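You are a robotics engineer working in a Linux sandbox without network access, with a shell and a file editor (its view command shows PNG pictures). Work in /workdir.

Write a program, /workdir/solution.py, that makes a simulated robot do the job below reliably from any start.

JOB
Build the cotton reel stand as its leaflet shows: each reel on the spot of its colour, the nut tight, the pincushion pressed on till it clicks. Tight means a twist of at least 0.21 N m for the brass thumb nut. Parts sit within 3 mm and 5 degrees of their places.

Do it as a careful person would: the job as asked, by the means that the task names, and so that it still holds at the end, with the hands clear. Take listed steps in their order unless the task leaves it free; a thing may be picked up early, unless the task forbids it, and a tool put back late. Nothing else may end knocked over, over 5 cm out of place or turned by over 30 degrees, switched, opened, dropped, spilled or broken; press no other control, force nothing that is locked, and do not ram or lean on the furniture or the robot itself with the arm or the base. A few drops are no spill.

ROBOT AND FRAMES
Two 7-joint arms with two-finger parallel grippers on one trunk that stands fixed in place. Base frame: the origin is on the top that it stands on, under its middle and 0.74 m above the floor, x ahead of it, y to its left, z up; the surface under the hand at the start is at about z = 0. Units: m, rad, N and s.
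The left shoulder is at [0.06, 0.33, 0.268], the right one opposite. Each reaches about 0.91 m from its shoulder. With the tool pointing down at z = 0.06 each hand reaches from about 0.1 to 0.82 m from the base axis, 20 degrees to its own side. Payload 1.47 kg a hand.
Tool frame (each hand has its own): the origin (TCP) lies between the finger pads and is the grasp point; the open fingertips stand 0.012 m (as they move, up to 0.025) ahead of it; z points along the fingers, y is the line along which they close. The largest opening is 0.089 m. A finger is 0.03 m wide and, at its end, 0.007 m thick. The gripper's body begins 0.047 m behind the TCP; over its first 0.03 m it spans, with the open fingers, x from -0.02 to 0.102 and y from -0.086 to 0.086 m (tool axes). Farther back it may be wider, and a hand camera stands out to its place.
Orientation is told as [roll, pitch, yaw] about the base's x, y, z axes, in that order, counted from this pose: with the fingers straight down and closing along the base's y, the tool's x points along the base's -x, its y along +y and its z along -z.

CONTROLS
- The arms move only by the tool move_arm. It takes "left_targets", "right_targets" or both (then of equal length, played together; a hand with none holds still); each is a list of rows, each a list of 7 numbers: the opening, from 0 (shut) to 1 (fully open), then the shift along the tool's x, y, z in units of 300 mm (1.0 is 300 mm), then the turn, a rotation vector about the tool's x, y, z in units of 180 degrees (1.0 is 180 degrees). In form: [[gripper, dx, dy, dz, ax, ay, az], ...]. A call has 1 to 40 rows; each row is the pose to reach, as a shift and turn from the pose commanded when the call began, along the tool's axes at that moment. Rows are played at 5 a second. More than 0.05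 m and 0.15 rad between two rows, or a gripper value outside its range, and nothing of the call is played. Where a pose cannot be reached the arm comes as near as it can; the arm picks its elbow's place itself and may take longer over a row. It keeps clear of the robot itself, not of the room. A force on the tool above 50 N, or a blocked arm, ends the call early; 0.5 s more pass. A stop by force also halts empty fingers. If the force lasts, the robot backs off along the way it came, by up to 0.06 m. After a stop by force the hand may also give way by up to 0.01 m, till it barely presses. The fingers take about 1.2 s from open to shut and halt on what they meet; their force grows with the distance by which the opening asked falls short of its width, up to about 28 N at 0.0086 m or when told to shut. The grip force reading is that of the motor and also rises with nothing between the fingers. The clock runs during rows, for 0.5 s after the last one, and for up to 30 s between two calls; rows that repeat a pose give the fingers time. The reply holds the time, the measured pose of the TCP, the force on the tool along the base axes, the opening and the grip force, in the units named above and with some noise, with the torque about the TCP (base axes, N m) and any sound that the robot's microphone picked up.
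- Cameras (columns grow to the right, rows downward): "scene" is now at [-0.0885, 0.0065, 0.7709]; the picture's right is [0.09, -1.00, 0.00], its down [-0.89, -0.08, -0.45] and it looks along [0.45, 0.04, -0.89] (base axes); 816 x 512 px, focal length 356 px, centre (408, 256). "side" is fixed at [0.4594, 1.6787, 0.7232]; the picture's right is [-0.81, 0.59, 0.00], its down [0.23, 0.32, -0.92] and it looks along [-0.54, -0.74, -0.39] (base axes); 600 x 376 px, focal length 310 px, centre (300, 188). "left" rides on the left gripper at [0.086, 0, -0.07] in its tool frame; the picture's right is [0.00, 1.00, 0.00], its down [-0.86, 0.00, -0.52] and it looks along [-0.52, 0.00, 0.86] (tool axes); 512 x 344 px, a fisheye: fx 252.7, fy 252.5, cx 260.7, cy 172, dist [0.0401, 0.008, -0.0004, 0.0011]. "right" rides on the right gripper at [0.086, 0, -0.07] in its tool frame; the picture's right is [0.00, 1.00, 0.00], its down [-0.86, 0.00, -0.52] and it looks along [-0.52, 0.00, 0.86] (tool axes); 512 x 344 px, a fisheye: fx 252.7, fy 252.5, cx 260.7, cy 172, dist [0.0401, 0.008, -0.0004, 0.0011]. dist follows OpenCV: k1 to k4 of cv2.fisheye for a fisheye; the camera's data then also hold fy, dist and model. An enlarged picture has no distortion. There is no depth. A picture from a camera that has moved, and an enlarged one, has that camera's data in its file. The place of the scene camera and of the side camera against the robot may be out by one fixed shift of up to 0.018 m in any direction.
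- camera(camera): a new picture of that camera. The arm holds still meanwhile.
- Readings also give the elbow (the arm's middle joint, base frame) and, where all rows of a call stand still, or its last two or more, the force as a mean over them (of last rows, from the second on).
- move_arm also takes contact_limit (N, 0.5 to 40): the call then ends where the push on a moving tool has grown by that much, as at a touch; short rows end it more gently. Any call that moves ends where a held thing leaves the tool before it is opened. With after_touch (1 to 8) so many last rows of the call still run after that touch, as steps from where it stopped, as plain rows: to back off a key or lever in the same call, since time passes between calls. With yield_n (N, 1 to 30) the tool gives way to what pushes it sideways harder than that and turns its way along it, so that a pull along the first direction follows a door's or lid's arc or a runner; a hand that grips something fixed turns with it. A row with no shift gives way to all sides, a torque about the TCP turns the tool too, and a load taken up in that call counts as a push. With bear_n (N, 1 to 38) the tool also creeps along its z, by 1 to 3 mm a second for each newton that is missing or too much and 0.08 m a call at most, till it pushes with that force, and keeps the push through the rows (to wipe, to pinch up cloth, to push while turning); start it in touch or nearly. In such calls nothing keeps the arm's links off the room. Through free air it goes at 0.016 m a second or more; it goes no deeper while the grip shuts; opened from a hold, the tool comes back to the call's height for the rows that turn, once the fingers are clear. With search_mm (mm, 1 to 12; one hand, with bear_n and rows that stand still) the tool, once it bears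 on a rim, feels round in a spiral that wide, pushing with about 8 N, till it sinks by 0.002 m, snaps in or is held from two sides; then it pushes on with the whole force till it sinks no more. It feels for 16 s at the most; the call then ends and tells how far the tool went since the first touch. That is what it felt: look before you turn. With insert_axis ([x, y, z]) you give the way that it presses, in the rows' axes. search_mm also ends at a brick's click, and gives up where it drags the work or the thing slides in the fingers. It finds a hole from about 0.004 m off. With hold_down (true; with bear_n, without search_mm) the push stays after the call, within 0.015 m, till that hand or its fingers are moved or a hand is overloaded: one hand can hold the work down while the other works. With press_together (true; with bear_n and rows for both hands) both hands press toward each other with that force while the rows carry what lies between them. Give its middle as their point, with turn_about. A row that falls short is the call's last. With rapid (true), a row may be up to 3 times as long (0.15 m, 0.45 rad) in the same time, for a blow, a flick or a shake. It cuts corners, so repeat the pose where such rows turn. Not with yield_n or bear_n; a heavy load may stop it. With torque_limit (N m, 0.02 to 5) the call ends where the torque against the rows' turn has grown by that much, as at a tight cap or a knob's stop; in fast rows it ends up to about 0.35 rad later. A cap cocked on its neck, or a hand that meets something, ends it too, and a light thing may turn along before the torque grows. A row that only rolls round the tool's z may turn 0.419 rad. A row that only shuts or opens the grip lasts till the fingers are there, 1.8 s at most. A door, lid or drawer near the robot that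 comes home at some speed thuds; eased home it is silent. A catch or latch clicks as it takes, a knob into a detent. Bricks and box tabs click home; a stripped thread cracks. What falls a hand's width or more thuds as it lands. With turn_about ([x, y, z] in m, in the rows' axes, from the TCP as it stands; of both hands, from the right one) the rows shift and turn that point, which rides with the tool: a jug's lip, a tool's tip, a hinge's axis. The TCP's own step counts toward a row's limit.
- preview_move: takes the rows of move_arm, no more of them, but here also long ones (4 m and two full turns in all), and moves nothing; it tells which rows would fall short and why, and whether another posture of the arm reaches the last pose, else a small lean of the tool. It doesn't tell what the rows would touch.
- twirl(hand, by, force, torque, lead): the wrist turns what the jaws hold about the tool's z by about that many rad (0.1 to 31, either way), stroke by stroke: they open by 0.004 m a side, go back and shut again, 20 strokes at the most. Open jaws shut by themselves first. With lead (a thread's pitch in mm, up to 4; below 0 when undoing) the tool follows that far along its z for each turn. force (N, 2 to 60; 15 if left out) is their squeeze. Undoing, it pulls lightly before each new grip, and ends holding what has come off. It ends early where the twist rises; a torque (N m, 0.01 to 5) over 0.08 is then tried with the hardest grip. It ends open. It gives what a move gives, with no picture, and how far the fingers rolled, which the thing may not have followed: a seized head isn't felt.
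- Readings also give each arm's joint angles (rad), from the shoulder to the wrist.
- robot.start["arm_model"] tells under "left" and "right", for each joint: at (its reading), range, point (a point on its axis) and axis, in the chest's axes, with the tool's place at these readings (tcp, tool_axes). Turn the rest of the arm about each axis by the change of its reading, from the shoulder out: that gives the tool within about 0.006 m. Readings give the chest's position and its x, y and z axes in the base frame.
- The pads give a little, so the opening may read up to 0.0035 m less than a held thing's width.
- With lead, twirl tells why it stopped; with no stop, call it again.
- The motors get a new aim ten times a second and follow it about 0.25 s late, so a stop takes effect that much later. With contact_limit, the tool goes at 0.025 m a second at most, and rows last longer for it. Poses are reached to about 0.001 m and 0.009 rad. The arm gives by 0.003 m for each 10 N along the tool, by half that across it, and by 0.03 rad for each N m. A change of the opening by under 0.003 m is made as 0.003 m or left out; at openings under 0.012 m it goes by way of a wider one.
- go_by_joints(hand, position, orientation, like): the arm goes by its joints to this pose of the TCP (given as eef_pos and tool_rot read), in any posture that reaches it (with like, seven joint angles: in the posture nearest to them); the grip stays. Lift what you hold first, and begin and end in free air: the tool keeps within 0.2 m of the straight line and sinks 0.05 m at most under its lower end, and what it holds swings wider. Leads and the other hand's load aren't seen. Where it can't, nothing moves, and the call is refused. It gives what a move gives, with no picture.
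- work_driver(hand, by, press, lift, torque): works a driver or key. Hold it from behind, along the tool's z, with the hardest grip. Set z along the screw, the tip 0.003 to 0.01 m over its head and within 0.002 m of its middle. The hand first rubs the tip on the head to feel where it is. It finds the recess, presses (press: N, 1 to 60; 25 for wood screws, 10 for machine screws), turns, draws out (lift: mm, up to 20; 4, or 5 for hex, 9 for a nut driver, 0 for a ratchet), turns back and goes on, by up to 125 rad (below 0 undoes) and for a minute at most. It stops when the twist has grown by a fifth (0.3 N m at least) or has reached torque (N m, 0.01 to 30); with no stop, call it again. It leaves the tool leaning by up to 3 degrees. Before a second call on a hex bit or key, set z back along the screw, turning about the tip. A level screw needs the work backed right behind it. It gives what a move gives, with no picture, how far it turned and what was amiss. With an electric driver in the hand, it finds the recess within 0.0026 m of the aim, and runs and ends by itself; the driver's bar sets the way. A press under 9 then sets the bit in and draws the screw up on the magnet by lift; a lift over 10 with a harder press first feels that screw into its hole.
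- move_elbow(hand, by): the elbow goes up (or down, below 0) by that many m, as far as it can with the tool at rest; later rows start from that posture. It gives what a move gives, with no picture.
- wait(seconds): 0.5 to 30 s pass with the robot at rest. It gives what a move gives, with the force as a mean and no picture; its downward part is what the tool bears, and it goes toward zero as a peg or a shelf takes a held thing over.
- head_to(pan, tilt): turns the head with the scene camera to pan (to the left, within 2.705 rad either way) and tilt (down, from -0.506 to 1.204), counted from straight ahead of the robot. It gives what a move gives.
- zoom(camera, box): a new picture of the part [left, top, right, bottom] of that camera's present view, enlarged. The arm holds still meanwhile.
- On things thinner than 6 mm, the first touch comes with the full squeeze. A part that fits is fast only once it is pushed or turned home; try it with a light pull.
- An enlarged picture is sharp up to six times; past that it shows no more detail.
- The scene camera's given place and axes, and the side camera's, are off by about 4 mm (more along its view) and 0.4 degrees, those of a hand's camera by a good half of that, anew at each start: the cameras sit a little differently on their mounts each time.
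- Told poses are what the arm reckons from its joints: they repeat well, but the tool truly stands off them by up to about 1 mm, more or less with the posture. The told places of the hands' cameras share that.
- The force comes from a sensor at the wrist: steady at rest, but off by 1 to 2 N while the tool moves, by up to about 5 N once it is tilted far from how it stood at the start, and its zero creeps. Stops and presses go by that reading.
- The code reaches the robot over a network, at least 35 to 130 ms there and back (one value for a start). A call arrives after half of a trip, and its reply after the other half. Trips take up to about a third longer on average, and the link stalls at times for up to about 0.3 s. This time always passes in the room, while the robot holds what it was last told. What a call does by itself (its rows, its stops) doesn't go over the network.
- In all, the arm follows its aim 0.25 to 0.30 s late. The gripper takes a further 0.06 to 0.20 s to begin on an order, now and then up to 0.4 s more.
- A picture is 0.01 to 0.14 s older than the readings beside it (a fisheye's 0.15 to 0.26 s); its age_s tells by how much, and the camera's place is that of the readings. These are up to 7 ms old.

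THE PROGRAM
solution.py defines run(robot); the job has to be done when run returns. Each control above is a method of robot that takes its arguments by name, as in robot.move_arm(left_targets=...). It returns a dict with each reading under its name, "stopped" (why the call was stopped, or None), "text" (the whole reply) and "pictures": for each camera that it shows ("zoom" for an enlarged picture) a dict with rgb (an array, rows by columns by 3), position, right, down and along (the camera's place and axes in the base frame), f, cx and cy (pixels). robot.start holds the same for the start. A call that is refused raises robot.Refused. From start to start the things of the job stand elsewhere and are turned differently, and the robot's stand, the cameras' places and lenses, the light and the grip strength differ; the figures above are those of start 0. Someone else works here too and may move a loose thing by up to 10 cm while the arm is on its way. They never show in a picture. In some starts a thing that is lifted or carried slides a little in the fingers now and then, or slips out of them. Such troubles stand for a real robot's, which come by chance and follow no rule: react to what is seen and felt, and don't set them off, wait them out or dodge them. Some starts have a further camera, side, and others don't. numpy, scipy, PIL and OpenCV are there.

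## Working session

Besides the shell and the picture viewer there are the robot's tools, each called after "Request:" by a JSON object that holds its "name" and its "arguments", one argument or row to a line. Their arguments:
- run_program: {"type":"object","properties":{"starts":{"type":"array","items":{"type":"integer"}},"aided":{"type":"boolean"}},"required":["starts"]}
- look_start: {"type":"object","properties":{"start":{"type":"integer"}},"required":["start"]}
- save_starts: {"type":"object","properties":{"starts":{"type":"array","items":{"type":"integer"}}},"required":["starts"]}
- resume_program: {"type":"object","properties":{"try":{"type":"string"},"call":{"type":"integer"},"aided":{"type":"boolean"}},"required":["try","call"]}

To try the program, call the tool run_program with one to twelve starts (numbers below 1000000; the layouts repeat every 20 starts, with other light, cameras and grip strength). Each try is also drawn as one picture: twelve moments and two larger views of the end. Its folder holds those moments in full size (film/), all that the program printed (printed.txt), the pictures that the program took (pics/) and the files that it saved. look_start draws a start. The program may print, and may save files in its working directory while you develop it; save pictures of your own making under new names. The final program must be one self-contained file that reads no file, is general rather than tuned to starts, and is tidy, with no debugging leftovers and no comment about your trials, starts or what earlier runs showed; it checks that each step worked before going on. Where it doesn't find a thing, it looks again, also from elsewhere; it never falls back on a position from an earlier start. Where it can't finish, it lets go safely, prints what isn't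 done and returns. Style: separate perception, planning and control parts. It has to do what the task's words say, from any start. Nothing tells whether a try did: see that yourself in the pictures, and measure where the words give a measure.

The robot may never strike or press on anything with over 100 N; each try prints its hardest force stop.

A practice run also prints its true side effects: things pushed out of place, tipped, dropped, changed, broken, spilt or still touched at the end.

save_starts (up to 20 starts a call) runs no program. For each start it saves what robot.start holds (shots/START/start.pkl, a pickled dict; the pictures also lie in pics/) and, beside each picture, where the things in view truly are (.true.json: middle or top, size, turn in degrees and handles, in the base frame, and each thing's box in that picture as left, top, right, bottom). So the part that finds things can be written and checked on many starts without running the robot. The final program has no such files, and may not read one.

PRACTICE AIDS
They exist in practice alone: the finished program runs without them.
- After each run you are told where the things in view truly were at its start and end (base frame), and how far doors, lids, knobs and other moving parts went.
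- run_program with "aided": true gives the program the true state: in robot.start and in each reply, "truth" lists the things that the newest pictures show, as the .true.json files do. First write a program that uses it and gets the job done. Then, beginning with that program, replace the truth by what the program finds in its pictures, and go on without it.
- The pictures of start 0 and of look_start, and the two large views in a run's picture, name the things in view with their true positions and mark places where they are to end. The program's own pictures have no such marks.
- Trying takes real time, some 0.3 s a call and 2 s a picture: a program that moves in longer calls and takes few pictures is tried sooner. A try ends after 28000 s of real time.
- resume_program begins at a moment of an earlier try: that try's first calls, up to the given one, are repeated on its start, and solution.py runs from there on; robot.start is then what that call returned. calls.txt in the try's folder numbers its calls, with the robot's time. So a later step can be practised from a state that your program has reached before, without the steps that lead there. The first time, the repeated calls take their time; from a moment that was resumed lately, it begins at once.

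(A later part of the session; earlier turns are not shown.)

```bash
cd /workdir && ls && wc -l src/*.py && cat build.sh && cat src/00_head.py && ls dev runs
```

```text
__pycache__
build.sh
dev
pics
runs
shots
solution.py
src
start0
  270 src/00_head.py
  519 src/10_perception.py
  135 src/15_world.py
  480 src/20_planning.py
  220 src/30_control.py
  477 src/40_task.py
 2101 total
#!/bin/bash
cd /workdir; cat src/*.py > dev/lib.py; cat src/*.py "$@" > solution.py; python3 -m py_compile solution.py; wc -l solution.py; date
"""Builds the cotton reel stand in the order of its leaflet.

The column goes on the rod, the six large reels on their spots, then the upper tier, the three
small reels, the thumb nut and the pincushion. The file has five parts: the kit's description,
perception, planning, control, and the job that ties them together. Units are m, rad and N.
"""
import itertools
import re
from dataclasses import dataclass, replace
from functools import lru_cache, partial
from typing import NamedTuple

import cv2
import numpy as np
from scipy.optimize import least_squares
from scipy.spatial.distance import cdist
from scipy.spatial.transform import Rotation

# ======================================================================================
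# The kit and the hand
# ======================================================================================

UP = np.array([0.0, 0.0, 1.0])


def turn(vector):
    """The rotation matrix of a rotation vector."""
    return cv2.Rodrigues(np.asarray(vector, float))[0]


def rotation_vector(matrix):
    return Rotation.from_matrix(matrix).as_rotvec()


def wrap(angle):
    return (angle + np.pi) % (2 * np.pi) - np.pi


def heading(angle):
    """The level unit vector at this angle from the base's x."""
    return np.array([np.cos(angle), np.sin(angle), 0.0])


RING = np.array([heading(a) for a in np.arange(48) * np.pi / 24])


def ball(centre, radius):
    """Six points that span a ball."""
    return centre + radius * np.vstack([np.eye(3), -np.eye(3)])


class Solid(NamedTuple):
    """A cone frustum, or a flat disc, parallel to the axis of its part."""
    material: str
    r0: float
    z0: float
    r1: float
    z1: float
    x: float = 0.0
    y: float = 0.0

    def placed(self, frame):
        """The solid of an upright part that stands at this frame."""
        x, y, rise = frame.point([self.x, self.y, 0.0])
        return self._replace(z0=self.z0 + rise, z1=self.z1 + rise, x=x, y=y)


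@dataclass(frozen=True, eq=False)
class Shape:
    """A part, with its origin in the middle of its foot and z along its bore."""
    name: str
    solids: tuple
    radius: float
    height: float
    grip_width: float = 0.0
    grip_height: float = 0.0                    # where the finger pads take it
    reversible: bool = True                     # both ends are alike
    pins: tuple = ()                            # (colour, x, y, z) of each spot with its pin


@dataclass(frozen=True)
class Frame:
    """A place with its axes, which are the columns of a matrix."""
    origin: np.ndarray
    axes: np.ndarray

    def point(self, local):
        return self.origin + np.asarray(local) @ self.axes.T

    def carry(self, inner):
        """A frame or body that is given in this frame, as it lies outside of it."""
        return replace(inner, origin=self.point(inner.origin), axes=self.axes @ inner.axes)

    def inverse(self):
        return Frame(-self.origin @ self.axes, self.axes.T)

    def shifted(self, shift):
        return replace(self, origin=self.origin + shift)

    def at_height(self, z):
        return self.shifted(UP * (z - self.origin[2]))

    def turned(self, rotation, pivot):
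        return replace(self, origin=pivot + rotation @ (self.origin - pivot),
                       axes=rotation @ self.axes)

    def gap_to(self, other):
        """The distance and the angle between two frames."""
        return (np.linalg.norm(other.origin - self.origin),
                np.linalg.norm(rotation_vector(self.axes.T @ other.axes)))

    def is_near(self, other, distance=0.008, angle=0.12):
        return bool(np.all(np.less(self.gap_to(other), (distance, angle))))

    @property
    def yaw(self):
        return np.arctan2(-self.axes[0, 1], self.axes[1, 1])


@dataclass(frozen=True)
class Body(Frame):
    """A part at a place."""
    shape: Shape

    @property
    def middle(self):
        return self.point(UP * self.shape.height / 2)

    @property
    def upright(self):
        return self.axes[2, 2] > 0.95

    def rim_points(self):
        """Points round its foot, its middle and its top."""
        return self.point(np.vstack([RING[::3] * self.shape.radius + UP * z
                                     for z in np.linspace(0, self.shape.height, 3)]))

    def posts(self):
        """Upright cylinders (x, y, radius, top) that hold it."""
        shape = self.shape
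        if not self.upright:
            top = self.rim_points()[:, 2].max()
            return [(*self.point(UP * z)[:2], shape.radius, top)
                    for z in np.linspace(0, shape.height, 5)]
        solids = [s for s in shape.solids if s.z1 > s.z0] if shape.pins else [
            Solid("", shape.radius, 0.0, shape.radius, shape.height)]
        return [(*self.point([s.x, s.y, 0.0])[:2], max(s.r0, s.r1), self.origin[2] + s.z1)
                for s in solids]

    def pin(self, colour):
        """The foot of the pin on the spot of this colour."""
        return next(self.point([x, y, z]) for name, x, y, z in self.shape.pins if name == colour)


def post_distances(posts, points, radii=0.0):
    """For each post, how near the nearest of the spheres is."""
    beside = np.hypot(points[:, :1] - posts[:, 0], points[:, 1:2] - posts[:, 1]) - posts[:, 2]
    above = points[:, 2:] - posts[:, 3]
    outside = np.where((beside > 0) & (above > 0), np.hypot(beside, above),
                       np.maximum(beside, above))
    return (outside - np.reshape(radii, (-1, 1))).min(0)


def _disc(material, radius, z, x=0.0, y=0.0):
    return Solid(material, radius, z, radius, z, x, y)


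def _turned(material, *profile):
    return tuple(Solid(material, *a, *b) for a, b in zip(profile, profile[1:]))


def _reel(name, colour, radius, height, label):
    flange, thread = 0.0033, radius - 0.0014
    solids = (_turned("wood", (radius, 0.0008), (radius, flange))
              + _turned(colour, (thread, flange), (thread, height - flange))
              + _turned("wood", (radius, height - flange), (radius, height - 0.0008))
              + (_disc(colour, label, height), _disc("wood", 0.0049, height),
                 _disc("bore", 0.0036, height)))
    return Shape(name, solids, radius, height, 2 * radius, 0.55 * height)


def _spots(colours, first, ring, radius, z, tip):
    """Coloured spots in a ring, each with a pin: their solids and their places."""
    angles = first + 2 * np.pi * np.arange(len(colours)) / len(colours)
    pins = tuple((c, ring * np.cos(a), ring * np.sin(a), z) for c, a in zip(colours, angles))
    solids = tuple(_disc(c, radius, z, x, y) for c, x, y, _ in pins)
    return solids + tuple(Solid("steel", 0.003, z, 0.003, tip, x, y) for _, x, y, _ in pins), pins


LARGE_COLOURS = ("red", "orange", "yellow", "green", "blue", "purple")
SMALL_COLOURS = ("white", "black", "pink")
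BASE_TOP, BASE_PIN_TIP, ROD_TIP = 0.026, 0.060, 0.179
TIER_TOP, TIER_PIN_TIP = 0.008, 0.030
THREAD_PITCH_MM, THREAD_START = 1.25, 0.1575   # the nut slides freely down to its thread
CUSHION_SOCKET = 0.010

_base_spots, _base_pins = _spots(LARGE_COLOURS, 0.0, 0.064, 0.0192, BASE_TOP, BASE_PIN_TIP)
_tier_spots, _tier_pins = _spots(SMALL_COLOURS, np.pi / 6, 0.0372, 0.0155, TIER_TOP, TIER_PIN_TIP)

BASE = Shape("base", _turned("wood", (0.088, 0.003), (0.088, 0.021), (0.084, BASE_TOP))
             + _base_spots + _turned("steel", (0.004, BASE_TOP), (0.004, ROD_TIP)),
             0.088, BASE_TOP, reversible=False, pins=_base_pins)
COLUMN = Shape("column", _turned("wood", (0.013, 0.001), (0.013, 0.079))
               + (_disc("bore", 0.0043, 0.08),), 0.013, 0.08, 0.026, 0.071)
TIER = Shape("upper tier", _turned("wood", (0.054, 0.0008), (0.054, 0.0072)) + _tier_spots
             + _turned("wood", (0.0115, TIER_TOP), (0.0115, 0.044))
             + (_disc("bore", 0.0043, 0.044),), 0.054, 0.044, 0.023, 0.037, False, _tier_pins)
NUT = Shape("thumb nut", _turned("brass", (0.0146, 0.004), (0.0146, 0.014))
            + (_disc("thread", 0.0043, 0.014),), 0.015, 0.014, 0.030, 0.014)
CUSHION = Shape("pincushion", _turned("wood", (0.0204, 0.0), (0.0204, 0.0117))
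                + _turned("velvet", (0.0208, 0.0117), (0.0238, 0.0184), (0.0226, 0.0288),
                          (0.0122, 0.0372)), 0.024, 0.038, 0.048, 0.016, False)
LARGE_REELS = {c: _reel(f"{c} reel", c, 0.016, 0.045, 0.0128) for c in LARGE_COLOURS}
SMALL_REELS = {c: _reel(f"small {c} reel", c, 0.013, 0.032, 0.010) for c in SMALL_COLOURS}
LOOSE_PARTS = (COLUMN, *LARGE_REELS.values(), TIER, *SMALL_REELS.values(), NUT, CUSHION)
ON_THE_ROD = {COLUMN: BASE_TOP, TIER: BASE_TOP + COLUMN.height,
              NUT: BASE_TOP + COLUMN.height + TIER.height, CUSHION: ROD_TIP - CUSHION_SOCKET}
SPOT_COLOUR = {shape: colour for colour, shape in (LARGE_REELS | SMALL_REELS).items()}
HOST = {shape: BASE if k <= LOOSE_PARTS.index(TIER) else TIER for k, shape in enumerate(LOOSE_PARTS)}


def seat_on(host, shape):
    """A part at its place on the base or the tier."""
    if shape in ON_THE_ROD:
        return Body(host.at_height(ON_THE_ROD[shape]).origin, host.axes, shape)
    return Body(host.pin(SPOT_COLOUR[shape]), host.axes, shape)


def final_place(base, shape):
    return seat_on(base if HOST[shape] is BASE else seat_on(base, TIER), shape)


LEAFLET_WIDTH, LEAFLET_HEIGHT, LEAFLET_LEAN = 0.425, 0.265, 0.155


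def leaflet_distances(foot, points):
    """How far points are from a leaflet and the room behind it, by the middle of its foot."""
    x, y, z = np.moveaxis(points - foot, -1, 0)
    before = (z * LEAFLET_LEAN - x * LEAFLET_HEIGHT) / np.hypot(LEAFLET_LEAN, LEAFLET_HEIGHT)
    return np.max([before, abs(y) - LEAFLET_WIDTH / 2, z - LEAFLET_HEIGHT], axis=0)


TOOL_DOWN = np.diag([-1.0, 1.0, -1.0])
FULL_OPENING = 0.0888
FINGER_TIP = 0.0235                             # ahead of the TCP
PAD = np.array([0.0, 0.0, 0.012])               # the point of the pads that is put on a part
HAND_CAMERA = Frame(np.array([0.0857, 0.0, -0.070]),
                    turn([0.0, -0.5437, 0.0]) @ turn(UP * np.pi / 2))


def finger_boxes(opening):
    """Fingers and their links as (low corner, high corner) in the tool's frame."""
    half = opening / 2
    one = (((-0.015, half, 0.005), (0.015, half + 0.007, FINGER_TIP)),
           ((-0.008, half, 0.005), (0.008, half + 0.015, 0.015)),
           ((-0.016, half, -0.016), (0.016, half + 0.015, 0.005)),
           ((-0.015, half - 0.002, -0.047), (0.015, half + 0.022, -0.016)),
           ((-0.007, half + 0.015, -0.075), (0.007, min(half + 0.051, 0.087), -0.032)))
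    other = tuple(((x0, -y1, z0), (x1, -y0, z1)) for (x0, y0, z0), (x1, y1, z1) in one)
    return one + other


HAND_BOXES = (((-0.025, -0.052, -0.085), (0.025, 0.052, -0.047)),       # housing
              ((-0.032, -0.050, -0.120), (0.032, 0.050, -0.085)),
              ((-0.038, -0.046, -0.150), (0.038, 0.046, -0.120)),
              ((-0.057, -0.017, -0.126), (-0.030, 0.017, -0.080)),      # block on its back
              ((0.035, -0.006, -0.130), (0.080, 0.006, -0.090)),        # camera stalk
              ((0.074, -0.018, -0.102), (0.110, 0.018, -0.064)))        # camera


dev:
base.py
clutter0.pkl
clutter1.pkl
clutter10.pkl
clutter11.pkl
clutter15.pkl
clutter16.pkl
clutter19.pkl
clutter2.pkl
clutter3.pkl
clutter4.pkl
clutter5.pkl
colours.pkl
data.py
e1.py
e2.py
e3.py
e4.py
e5.py
e6.py
ed.py
fixL.npy
g1.py
g2.py
g3.py
g4.py
layouts.py
lib.py
lk.py
log.py
mont.py
mounts.pkl
probe_run.py
profile_run.py
s1.py
s2.py
show.py
sv.py
t_arm.py
t_cal.py
t_col.py
t_colplot.py
t_conf.py
t_det.py
t_det2.py
t_dim.py
t_feas.py
t_mem.py
t_ov.py
t_probe.py
t_prof.py
t_room.py
t_self.py
t_wb.py
t_wb2.py
t_why.py
t_world.py
vis0.py

runs:
002_start0
003_start0
004_start0
005_start0
006_start0
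007_start0
008_start0
009_start0
010_start0
010_start1
010_start10
010_start19
011_start1
011_start10
011_start11
011_start15
011_start16
011_start19
011_start2
011_start3
011_start4
011_start5
012_start19
013_start0
013_start13
013_start9
015_start17
015_start7
016_start0
016_start1
016_start10
016_start11
016_start12
016_start14
016_start18
016_start19
016_start3
016_start6
016_start8
016_start9
017_start5
018_start14
```

```bash
cd /workdir && cat src/10_perception.py
```

```text
# ======================================================================================
# Perception
# ======================================================================================

# Each paint's usual colour; only its chromaticity is used.
PAINTS = {
    "wood": (197, 151, 104), "red": (187, 62, 56), "orange": (218, 112, 51),
    "yellow": (204, 166, 49), "green": (70, 128, 71), "blue": (66, 95, 159),
    "purple": (114, 70, 135), "pink": (210, 132, 140), "white": (204, 194, 175),
    "brass": (130, 93, 23), "velvet": (169, 61, 62),
}
TABLE_PAINT = np.array([118.0, 133.0, 137.0])
SUNLIGHT = np.array([1.07, 1.0, 0.88])          # how a patch of sun tints a colour
SHEEN = np.array([0.62, 1.0, 1.0])              # velvet looks greyer at its outline
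DARK_MATERIALS = ("black", "bore")
MATERIALS = ("unknown", "hidden", "steel", "thread", *DARK_MATERIALS, *PAINTS)
UNKNOWN, HIDDEN, STEEL, THREAD = range(4)
MOUNT_SPREADS = np.array([0.0015, 0.0015, 0.0025, 0.003, 0.003, 0.003])


def chromaticity(rgb):
    """Two colour coordinates that do not change with brightness."""
    rgb = np.asarray(rgb, np.float32) + 2
    opponents = np.float32([[0.707, 0.408], [-0.707, 0.408], [0.0, -0.816]])
    return rgb @ opponents / rgb.sum(-1, keepdims=True)


def white_balance(rgb):
    """Gains that take out the tint of the lamps and the camera, told by the shaded table."""
    pixels = cv2.blur(np.float32(rgb), (5, 5))[::4, ::4].reshape(-1, 3)
    gains = np.log(TABLE_PAINT / (pixels[pixels[:, 1] > 45] + 1))
    gains -= gains[:, 1:2]
    gains = gains[np.linalg.norm(gains, axis=1) < 0.36]
    coolest_first = gains[np.argsort(gains[:, 2] - gains[:, 0])]
    return np.float32(np.exp(np.median(coolest_first[:len(gains) // 5], axis=0)))


@dataclass(frozen=True)
class Camera:
    """A pinhole camera; its axes are the picture's right, its down and the line of sight."""
    position: np.ndarray
    axes: np.ndarray
    focal: float
    centre: np.ndarray
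    size: tuple

    def project(self, points):
        local = (points - self.position) @ self.axes
        return local[..., :2] / np.maximum(local[..., 2:], 0.005) * self.focal + self.centre

    def on_level(self, pixel, height):
        """Where a pixel's ray meets the level plane at this height, or None."""
        ray = self.axes @ np.append((np.asarray(pixel) - self.centre) / self.focal, 1.0)
        if ray[2] > -0.2:
            return None
        return self.position + ray * (height - self.position[2]) / ray[2]

    def inside(self, pixels, border=0.0):
        return np.all((pixels >= border) & (pixels <= np.subtract(self.size, 1 + border)), axis=-1)

    def pixel_size(self, point):
        return max((point - self.position) @ self.axes[:, 2], 0.005) / self.focal

    def corrected(self, error):
        """The camera after a shift and a turn, both given in its own axes."""
        return replace(self, position=self.position + self.axes @ error[:3],
                       axes=self.axes @ turn(error[3:]))

    def window(self, corner, size):
        return replace(self, centre=self.centre - corner, size=tuple(int(s) for s in size))

    def shrunk(self, factor):
        return replace(self, focal=self.focal / factor, centre=(self.centre + 0.5) / factor - 0.5,
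                       size=(self.size[0] // factor, self.size[1] // factor))


class View:
    """A picture with its camera. A hand's view also knows where its own fingers are."""

    def __init__(self, picture, gains, mount_error=np.zeros(6), opening=None):
        self.rgb = cv2.GaussianBlur(np.float32(picture["rgb"]) * gains, (0, 0), 0.7)
        axes = np.column_stack([picture["right"], picture["down"], picture["along"]])
        self.told = Camera(np.array(picture["position"], float), turn(rotation_vector(axes)),
                           picture["f"], np.array([picture["cx"], picture["cy"]]) - 0.5,
                           self.rgb.shape[1::-1])
        self.camera = self.told.corrected(mount_error)
        self.opening = opening
        self.tool = Frame(self.told.position, self.told.axes).carry(HAND_CAMERA.inverse())
        self.log = np.log(self.rgb + 12)
        self.chroma = chromaticity(self.rgb)
        self._likeness = {}

    def likeness(self, material, factor=1):
        """For each pixel, from 0 to 1, how much it looks like the material."""
        if (material, factor) not in self._likeness:
            if factor == 1:
                result = self._compare(material)
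            else:
                width, height = self.camera.shrunk(factor).size
                result = cv2.resize(self.likeness(material)[:height * factor, :width * factor],
                                    (width, height), interpolation=cv2.INTER_AREA)
            self._likeness[material, factor] = result.astype(np.float32)
        return self._likeness[material, factor]

    def _compare(self, material):
        if material in DARK_MATERIALS:
            return np.clip((0.72 - self._relative_brightness()) / 0.25, 0, 1)
        light = SHEEN if material == "velvet" else SUNLIGHT
        paint, tinted = chromaticity([PAINTS[material], light * PAINTS[material]])
        strength = np.linalg.norm(paint)
        x, y = paint / strength
        scale = np.float32([[x, -y], [y, x]]) / np.float32([0.03 + 0.1 * strength,
                                                            0.02 + 0.02 * strength])
        offset, tint = (self.chroma - paint) @ scale, (tinted - paint) @ scale
        offset -= np.clip(offset @ tint / (tint @ tint), 0, 1)[..., None] * tint
        result = 1 / (1 + ((offset ** 2).sum(-1) / 3) ** 2)
        if material == "white":
            result *= np.clip((self._relative_brightness() - 0.35) / 0.25, 0, 1)
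        return result

    def _relative_brightness(self):
        """Brightness against the brightest nearby, which shadows change little."""
        brightness = self.rgb.max(-1)
        reach = 2 * int(0.045 * self.camera.focal / (1 if self.opening is not None else 5)) + 1
        smooth = cv2.blur(brightness, (3, 3))
        return brightness / (cv2.dilate(smooth, np.ones((reach, reach), np.uint8)) + 1)

    def finger_corners(self):
        boxes = finger_boxes(self.opening) if self.opening is not None else ()
        return [self.tool.point(list(itertools.product(*zip(*box)))) for box in boxes]


def sample(image, pixels):
    grid = np.asarray(pixels, np.float32).reshape(-1, pixels.shape[-2], 2)
    values = cv2.remap(image, grid, None, cv2.INTER_LINEAR, borderMode=cv2.BORDER_REPLICATE)
    return values.reshape(pixels.shape[:-1] + image.shape[2:])


# ---- Drawing a part as a camera would see it -----------------------------------------

def circle(solid, radius, z):
    return RING * radius + [solid.x, solid.y, z]


def fill_hull(canvas, camera, points, value):
    pixels = np.clip(camera.project(points), -4000, 4000)
    cv2.fillConvexPoly(canvas, cv2.convexHull(np.int32(np.round(pixels * 16))), value, shift=4)


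def draw(canvas, camera, body, material=None):
    """Paints the body's materials, or all of it in one material, from far to near."""
    eye = (camera.position - body.origin) @ body.axes[:, 2]
    facing = [s for s in body.shape.solids if s.z0 < s.z1 or eye > s.z1]
    for solid in sorted(facing, key=lambda s: -abs((s.z0 + s.z1) / 2 - eye)):
        rims = np.vstack([circle(solid, solid.r0, solid.z0), circle(solid, solid.r1, solid.z1)])
        fill_hull(canvas, camera, body.point(rims), MATERIALS.index(material or solid.material))


def render(camera, body, in_front=(), fingers=()):
    """The material that each pixel should show."""
    canvas = np.zeros(camera.size[::-1], np.uint8)
    draw(canvas, camera, body)
    for other in in_front:
        draw(canvas, camera, other, "hidden")
    for corners in fingers:
        fill_hull(canvas, camera, corners, HIDDEN)
    return canvas


def frame_round(camera, body, border):
    """Corner and size of the box of pixels that holds the body."""
    rims = [circle(s, r, z)[::4] for s in body.shape.solids if s.material != "steel"
            for r, z in ((s.r0, s.z0), (s.r1, s.z1))]
    pixels = np.clip(camera.project(body.point(np.vstack(rims))), -1500, 2500)
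    corner = np.floor(pixels.min(0) - border).astype(int)
    return corner, np.ceil(pixels.max(0) + border).astype(int) - corner


def cut(image, corner, size, outside=0.0):
    """A box of the image, filled up where it lies outside."""
    result = np.full((size[1], size[0]), outside, image.dtype)
    low, high = np.maximum(corner, 0), np.minimum(corner + size, image.shape[1::-1])
    if np.all(high > low):
        a, b = low - corner, high - corner
        result[a[1]:b[1], a[0]:b[0]] = image[low[1]:high[1], low[0]:high[0]]
    return result


# ---- Finding a part by its colours ---------------------------------------------------

def resemblance(view, body, factor=1, reach=0, in_front=(), alone=True):
    """How well the picture shows the body, from 0 to 1, at each shift of up to reach pixels.

    Every material has to be where the body has it and, for a body that stands alone, not in
    the band round it.
    """
    camera = view.camera.shrunk(factor)
    band = max(2, round(0.3 * min(body.shape.radius, 0.03) / camera.pixel_size(body.middle)))
    corner, size = frame_round(camera, body, band + 1)
    nothing = np.zeros((2 * reach + 1, 2 * reach + 1), np.float32)
    if size.max() > 1200:
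        return nothing
    labels = render(camera.window(corner, size), body, in_front,
                    view.finger_corners() if reach == 0 else ())

    def mean_over(mask, material):
        mask = np.float32(mask / mask.sum())
        patch = cut(view.likeness(material, factor), corner - reach, size + 2 * reach)
        if reach == 0:
            return (patch * mask).sum(keepdims=True)
        return cv2.matchTemplate(patch, mask, cv2.TM_CCORR)

    depths = {MATERIALS[m]: np.minimum(cv2.distanceTransform(np.uint8(labels == m), cv2.DIST_L2, 3), 4)
              for m in np.unique(labels) if m > THREAD and (labels == m).sum() >= 6}
    if not depths:
        return nothing
    terms = [mean_over(depth ** 2, material) for material, depth in depths.items()]
    weights = [(0.4 if material == "bore" else 1.0) * min(1.0, depth[depth > 0].mean() / 2.5) ** 2
               for material, depth in depths.items()]
    weights = list(np.divide(weights, max(weights)))
    own = ((labels > HIDDEN) & (labels != STEEL)).astype(np.uint8)
    grown = [cv2.dilate(own, cv2.getStructuringElement(cv2.MORPH_ELLIPSE, (2 * k + 1,) * 2))
             for k in (1, band + 1)]
    around = (grown[1] > grown[0]) & (labels == UNKNOWN)
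    if alone and around.any():
        vivid = [material for material in depths if material not in ("white", *DARK_MATERIALS)]
        if body.shape.pins:
            vivid = ["wood"]
        spill = sum(mean_over(around, material) for material in vivid)
        terms.append(1 - 1.5 * spill)
        weights.append(1.5)
    logs = [w * np.log(np.clip(t, 0.02, 1)) for w, t in zip(weights, terms)]
    return np.exp(sum(logs) / sum(weights))


def candidates(view, poses, count=4):
    """The likeliest places of a part. poses lists the ways in which it may rest."""
    shape = poses[0].shape
    ahead = view.camera.on_level(np.divide(view.camera.size, 2), 0.0)
    pixel = view.camera.pixel_size(ahead) if ahead is not None else 0.001
    factor = max(1, round(max(shape.radius / 16, 0.0011) / pixel))
    camera, reach = view.camera.shrunk(factor), 24
    telling = {solid.material for solid in shape.solids} & {*PAINTS} - {"wood"} or {"wood"}
    paints = [view.likeness(material, factor) > 0.5 for material in telling]
    found = []
    for cell in itertools.product(*(range(reach, s + reach, 2 * reach) for s in camera.size)):
        near = np.s_[max(cell[1] - 2 * reach, 0):cell[1] + 2 * reach,
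                     max(cell[0] - 2 * reach, 0):cell[0] + 2 * reach]
        if sum(paint[near].sum() < 10 for paint in paints) > len(paints) // 2:
            continue
        for pose in poses:
            anchor = camera.on_level(cell, pose.middle[2])
            if anchor is None or not (-0.15 < anchor[0] < 0.9 and abs(anchor[1]) < 1.0):
                break
            body = pose.shifted(anchor - pose.middle)
            _, score, _, peak = cv2.minMaxLoc(resemblance(view, body, factor, reach))
            middle = camera.on_level(np.add(cell, peak) - reach, pose.middle[2])
            if score > 0.3 and middle is not None:
                found.append((score, body.shifted(middle - anchor)))
    best = []
    for _, body in sorted(found, key=lambda item: -item[0]):
        if all(np.linalg.norm(body.middle - other.middle) > shape.radius for other in best):
            best.append(body)
    return best[:count]


# ---- Measuring a part by its edges ---------------------------------------------------

class Edges(NamedTuple):
    """Points on a part's rims, with where the picture shows each of them."""
    local: np.ndarray
    pixels: np.ndarray
    normals: np.ndarray
    weights: np.ndarray

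    def misses(self, camera, body):
        return ((camera.project(body.point(self.local)) - self.pixels) * self.normals).sum(1)


def visible_rims(view, body, in_front):
    """The rim points at which the material changes: place, pixel, normal and both materials.

    The base's own rim is rounded and is left out.
    """
    solids = [s for s in body.shape.solids if s.material != "steel" and s.r0 < BASE.radius]
    rims = {(s.x, s.y, r, z): circle(s, r, z) for s in solids
            for r, z in ((s.r0, s.z0), (s.r1, s.z1))
            if not any(lid.z0 == z < lid.z1 and lid.r0 > r and s.z0 < z for lid in solids)}
    local = np.vstack(list(rims.values()))
    tangents = np.tile(np.cross(UP, RING), (len(rims), 1))
    camera = view.camera
    pixels = camera.project(body.point(local))
    normals = (camera.project(body.point(local + 1e-4 * tangents)) - pixels)[:, ::-1] * [1, -1]
    normals /= np.linalg.norm(normals, axis=1, keepdims=True) + 1e-12
    labels = render(camera, body, in_front, view.finger_corners())
    sides = []
    for step in (-1.6, 1.6):
        at = np.clip(np.round(pixels + step * normals).astype(int), 0, np.subtract(camera.size, 1))
        sides.append(labels[at[:, 1], at[:, 0]])
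    before, after = sides
    keep = (before != after) & camera.inside(pixels, 4) & ~np.isin(sides, (HIDDEN, STEEL)).any(0)
    return local[keep], pixels[keep], normals[keep], before[keep], after[keep]


def measure_edges(view, body, reach, in_front=()):
    """Looks up to reach metres across each rim for a step between the expected materials."""
    local, pixels, normals, before, after = visible_rims(view, body, in_front)
    if len(local) < 12:
        return None
    span = int(np.clip(reach / view.camera.pixel_size(body.middle), 2, 60))
    offsets = np.arange(-span - 2.5, span + 2.6, 0.5)
    lines = pixels[:, None] + offsets[:, None] * normals[:, None]
    colours = sample(view.log, lines)
    step = colours[:, 6:-4] - colours[:, 4:-6]
    contrast = np.linalg.norm(step - 0.6 * step.mean(2, keepdims=True), axis=2)
    strength = np.sqrt(contrast)
    for materials, shifted in ((before, lines[:, :-10]), (after, lines[:, 10:])):
        for material in np.unique(materials[materials > THREAD]):
            rows = materials == material
            strength[rows] *= 0.2 + 0.8 * sample(view.likeness(MATERIALS[material]), shifted[rows])
    peaks = (contrast[:, 1:-1] >= contrast[:, :-2]) & (contrast[:, 1:-1] >= contrast[:, 2:])
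    strength = strength[:, 1:-1] * peaks
    rows, best = np.arange(len(local)), strength.argmax(1)
    a, b, c = (contrast[rows, best + k] for k in range(3))
    offset = offsets[best + 6] + 0.25 * np.clip((a - c) / np.minimum(a - 2 * b + c, -1e-6), -1, 1)
    weights = np.clip((strength[rows, best] - 0.08) / 0.15, 0, 1)
    return Edges(local, pixels + offset[:, None] * normals, normals, weights)


def nearest_last(view, bodies):
    """The bodies in the order in which they cover one another."""
    return sorted(bodies, key=lambda body: (round(body.origin[2], 3),
                                            -np.linalg.norm(body.origin - view.camera.position)))


def measure_together(view, body, riders, reach, in_front):
    """The edges of a body and of the parts that stand on it, which are given in its frame."""
    bodies = [body] + nearest_last(view, map(body.carry, riders))
    found = []
    for k, part in enumerate(bodies):
        edges = measure_edges(view, part, reach, [*bodies[k + 1:], *in_front])
        if edges is not None:
            found.append(edges._replace(local=body.inverse().point(part.point(edges.local))))
    return Edges(*map(np.concatenate, zip(*found))) if found else None


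class Fit(NamedTuple):
    body: Body
    support: float                              # the share of its rims that the picture shows
    edges: Edges = None


def edge_support(view, body, edges):
    tolerance = max(1.2, 0.0005 / view.camera.pixel_size(body.middle))
    return float(np.mean(edges.weights * (abs(edges.misses(view.camera, body)) < tolerance)))


def fit_edges(view, place, spreads, reaches, in_front=(), riders=()):
    """Fits place(values) -> body to the picture; spreads are the values' likely sizes."""
    spreads = np.asarray(spreads, float)
    values = np.zeros(len(spreads))
    for reach in reaches:
        body = place(values * spreads)
        edges = measure_together(view, body, riders, reach, in_front)
        if edges is None:
            return Fit(body, 0.0)

        def residuals(v):
            return np.append(edges.weights * edges.misses(view.camera, place(v * spreads)), v)

        scale = max(0.5, 0.2 * reach / view.camera.pixel_size(body.middle))
        values = least_squares(residuals, values, loss="cauchy", f_scale=scale, max_nfev=15).x
    body = place(values * spreads)
    return Fit(body, edge_support(view, body, edges), edges)


def fit_resting(view, body, in_front=(), riders=(), reach=0.004, loose_height=False):
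    """Measures a part that rests at a known height: its x, y and turn about the vertical."""
    def place(values):
        shift = [values[0], values[1], values[3] if loose_height else 0.0]
        return body.turned(turn(UP * values[2]), body.middle).shifted(shift)

    turnable = bool(body.shape.pins) or not body.upright
    spreads = [0.02, 0.02, 0.5 if turnable else 0.0] + [0.005] * loose_height
    return fit_edges(view, place, spreads, (reach, reach * 0.6, 0.0012, 0.0008), in_front, riders)


def fit_on_pin(view, body, in_front):
    """Measures a part on its pin, on which it may stand higher or lower than expected."""
    def place(values):
        return body.turned(turn(UP * values[3]), body.origin).shifted(values[:3])

    spreads = [0.0003, 0.0003, 0.01, 0.3 * bool(body.shape.pins)]
    return fit_edges(view, place, spreads, (0.004, 0.0025, 0.0012, 0.0008), in_front)


def calibrate(views, fits):
    """The error of a hand camera's mount, from fits of the base in views from several sides.

    Returns the error, the base's place, and the largest mean miss in any view, in metres.
    """
    first = fits[0].body.at_height(0.0)

    def place(values):
        return first.turned(turn(UP * values[8]), first.origin).shifted([*values[6:8], 0.0])

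    def misses(values):
        base = place(values)
        return [fit.edges.weights * fit.edges.misses(view.told.corrected(values[:6]), base)
                * view.camera.pixel_size(base.origin) for view, fit in zip(views, fits)]

    def residuals(values):
        return np.concatenate([*misses(values), 0.001 * values[:6] / MOUNT_SPREADS]) / 0.0003

    values = least_squares(residuals, np.zeros(9), loss="soft_l1", x_scale=0.003).x
    return values[:6], place(values), max(abs(m).mean() for m in misses(values))


def fit_held(view, held):
    """Measures a part that may have slid in the fingers; the fit is in the robot's frame."""
    def placer(start):
        def place(values):
            twist = turn([0.0, values[3], 0.0]) @ turn(start.axes[:, 2] * values[4])
            return view.tool.carry(start.turned(twist, PAD).shifted(values[:3]))
        return place

    spreads = [0.003, 0.001, 0.003, 0.05, 0.1 * bool(held.shape.pins)]
    down = -view.tool.axes[2]
    return max((fit_edges(view, placer(held.shifted(down * slide)), spreads,
                          (0.003, 0.002, 0.0012, 0.0008)) for slide in (0.0, 0.005, 0.01, 0.015)),
               key=lambda fit: fit.support)


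def resting_poses(shape, level=0.0, lying=False):
    yaws = np.arange(24) * np.pi / 12
    if lying:
        on_side = Body(UP * (level + shape.radius), turn([0.0, np.pi / 2, 0.0]), shape)
        return [on_side.turned(turn(UP * yaw), on_side.origin) for yaw in yaws]
    return [Body(UP * level, turn(UP * yaw), shape) for yaw in (yaws if shape.pins else [0.0])]


class Sighting(NamedTuple):
    body: Body
    score: float


def judge(view, fit, in_front=(), alone=True):
    """A score from 0 to 1 for a fit, by its colours and its edges."""
    colours = float(resemblance(view, fit.body, in_front=in_front, alone=alone)[0, 0])
    return Sighting(fit.body, colours ** 0.7 * fit.support ** 0.3)


def sightings(view, poses):
    """The places at which the picture seems to show a part."""
    return [judge(view, fit_resting(view, body, reach=max(0.004, body.shape.radius / 7)))
            for body in candidates(view, poses)]


# ---- The room ------------------------------------------------------------------------

def edge_score(view, image, inner, outer, step):
    """For each row of point pairs, the share in which the image is higher at the inner point."""
    pixels = [view.camera.project(points) for points in (inner, outer)]
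    seen = view.camera.inside(pixels[0]) & view.camera.inside(pixels[1])
    rise = sample(image, pixels[0]) - sample(image, pixels[1])
    return (np.clip(rise / step, -1, 1) * seen).mean(-1)


def blueness(view):
    return cv2.GaussianBlur(view.log[..., 2] - view.log[..., 0], (0, 0), 0.8)


def find_wall(view, outward, along):
    """How far off, in this direction, the blue table ends at a wall; None if it isn't seen."""
    distances = np.arange(0.45, 1.0, 0.004)
    line = distances[:, None, None] * outward + along
    scores = edge_score(view, blueness(view), line - 0.012 * outward, line + 0.012 * outward, 0.2)
    scores = np.convolve(scores, np.ones(5) / 5, "same")
    strong = np.flatnonzero(scores > max(0.1, 0.45 * scores.max()))
    if not len(strong):
        return None
    last = strong[strong > strong[-1] - 8]
    return float(distances[last[scores[last].argmax()]])


def find_walls(view):
    """The x of the wall ahead and the y of the wall to the right."""
    x, y = np.eye(3)[:2]
    right = find_wall(view, -y, np.linspace(-0.05, 0.7, 100)[:, None] * x)
    if right is None:
        return None
    ahead = find_wall(view, x, (np.linspace(0.0, 1.3, 130)[:, None] - right) * y)
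    return None if ahead is None else (ahead, -right)


def leaflet_points(across, up):
    """Points on a leaflet whose foot's middle is at the origin; up runs from 0 to 1."""
    across, up = np.broadcast_arrays(across, up)
    return np.stack([up * LEAFLET_LEAN, across, up * LEAFLET_HEIGHT], -1)


def find_leaflets(view):
    """The middle of the foot of each leaflet that leans on the table."""
    half, gap = LEAFLET_WIDTH / 2, 0.01
    across, up = np.linspace(-half + gap, half - gap, 16), np.linspace(0.05, 0.95, 12)
    inner, outer = (np.vstack([leaflet_points(across, d / 0.3), leaflet_points(across, 1 - d / 0.3),
                               leaflet_points(half - d, up), leaflet_points(d - half, up)])
                    for d in (gap, -gap))
    feet = np.array([(x, y, 0.0) for x in np.arange(0.3, 0.7, 0.005)
                     for y in np.arange(-0.7, 1.1, 0.006)])
    red = cv2.dilate(view.log[..., 0], np.ones((2, 2), np.uint8))
    scores = edge_score(view, red, feet[:, None] + inner, feet[:, None] + outer, 0.2)
    result = []
    while scores.max() > 0.4:
        result.append(feet[scores.argmax()])
        scores[abs(feet[:, 1] - result[-1][1]) < LEAFLET_WIDTH] = 0
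    return result
```

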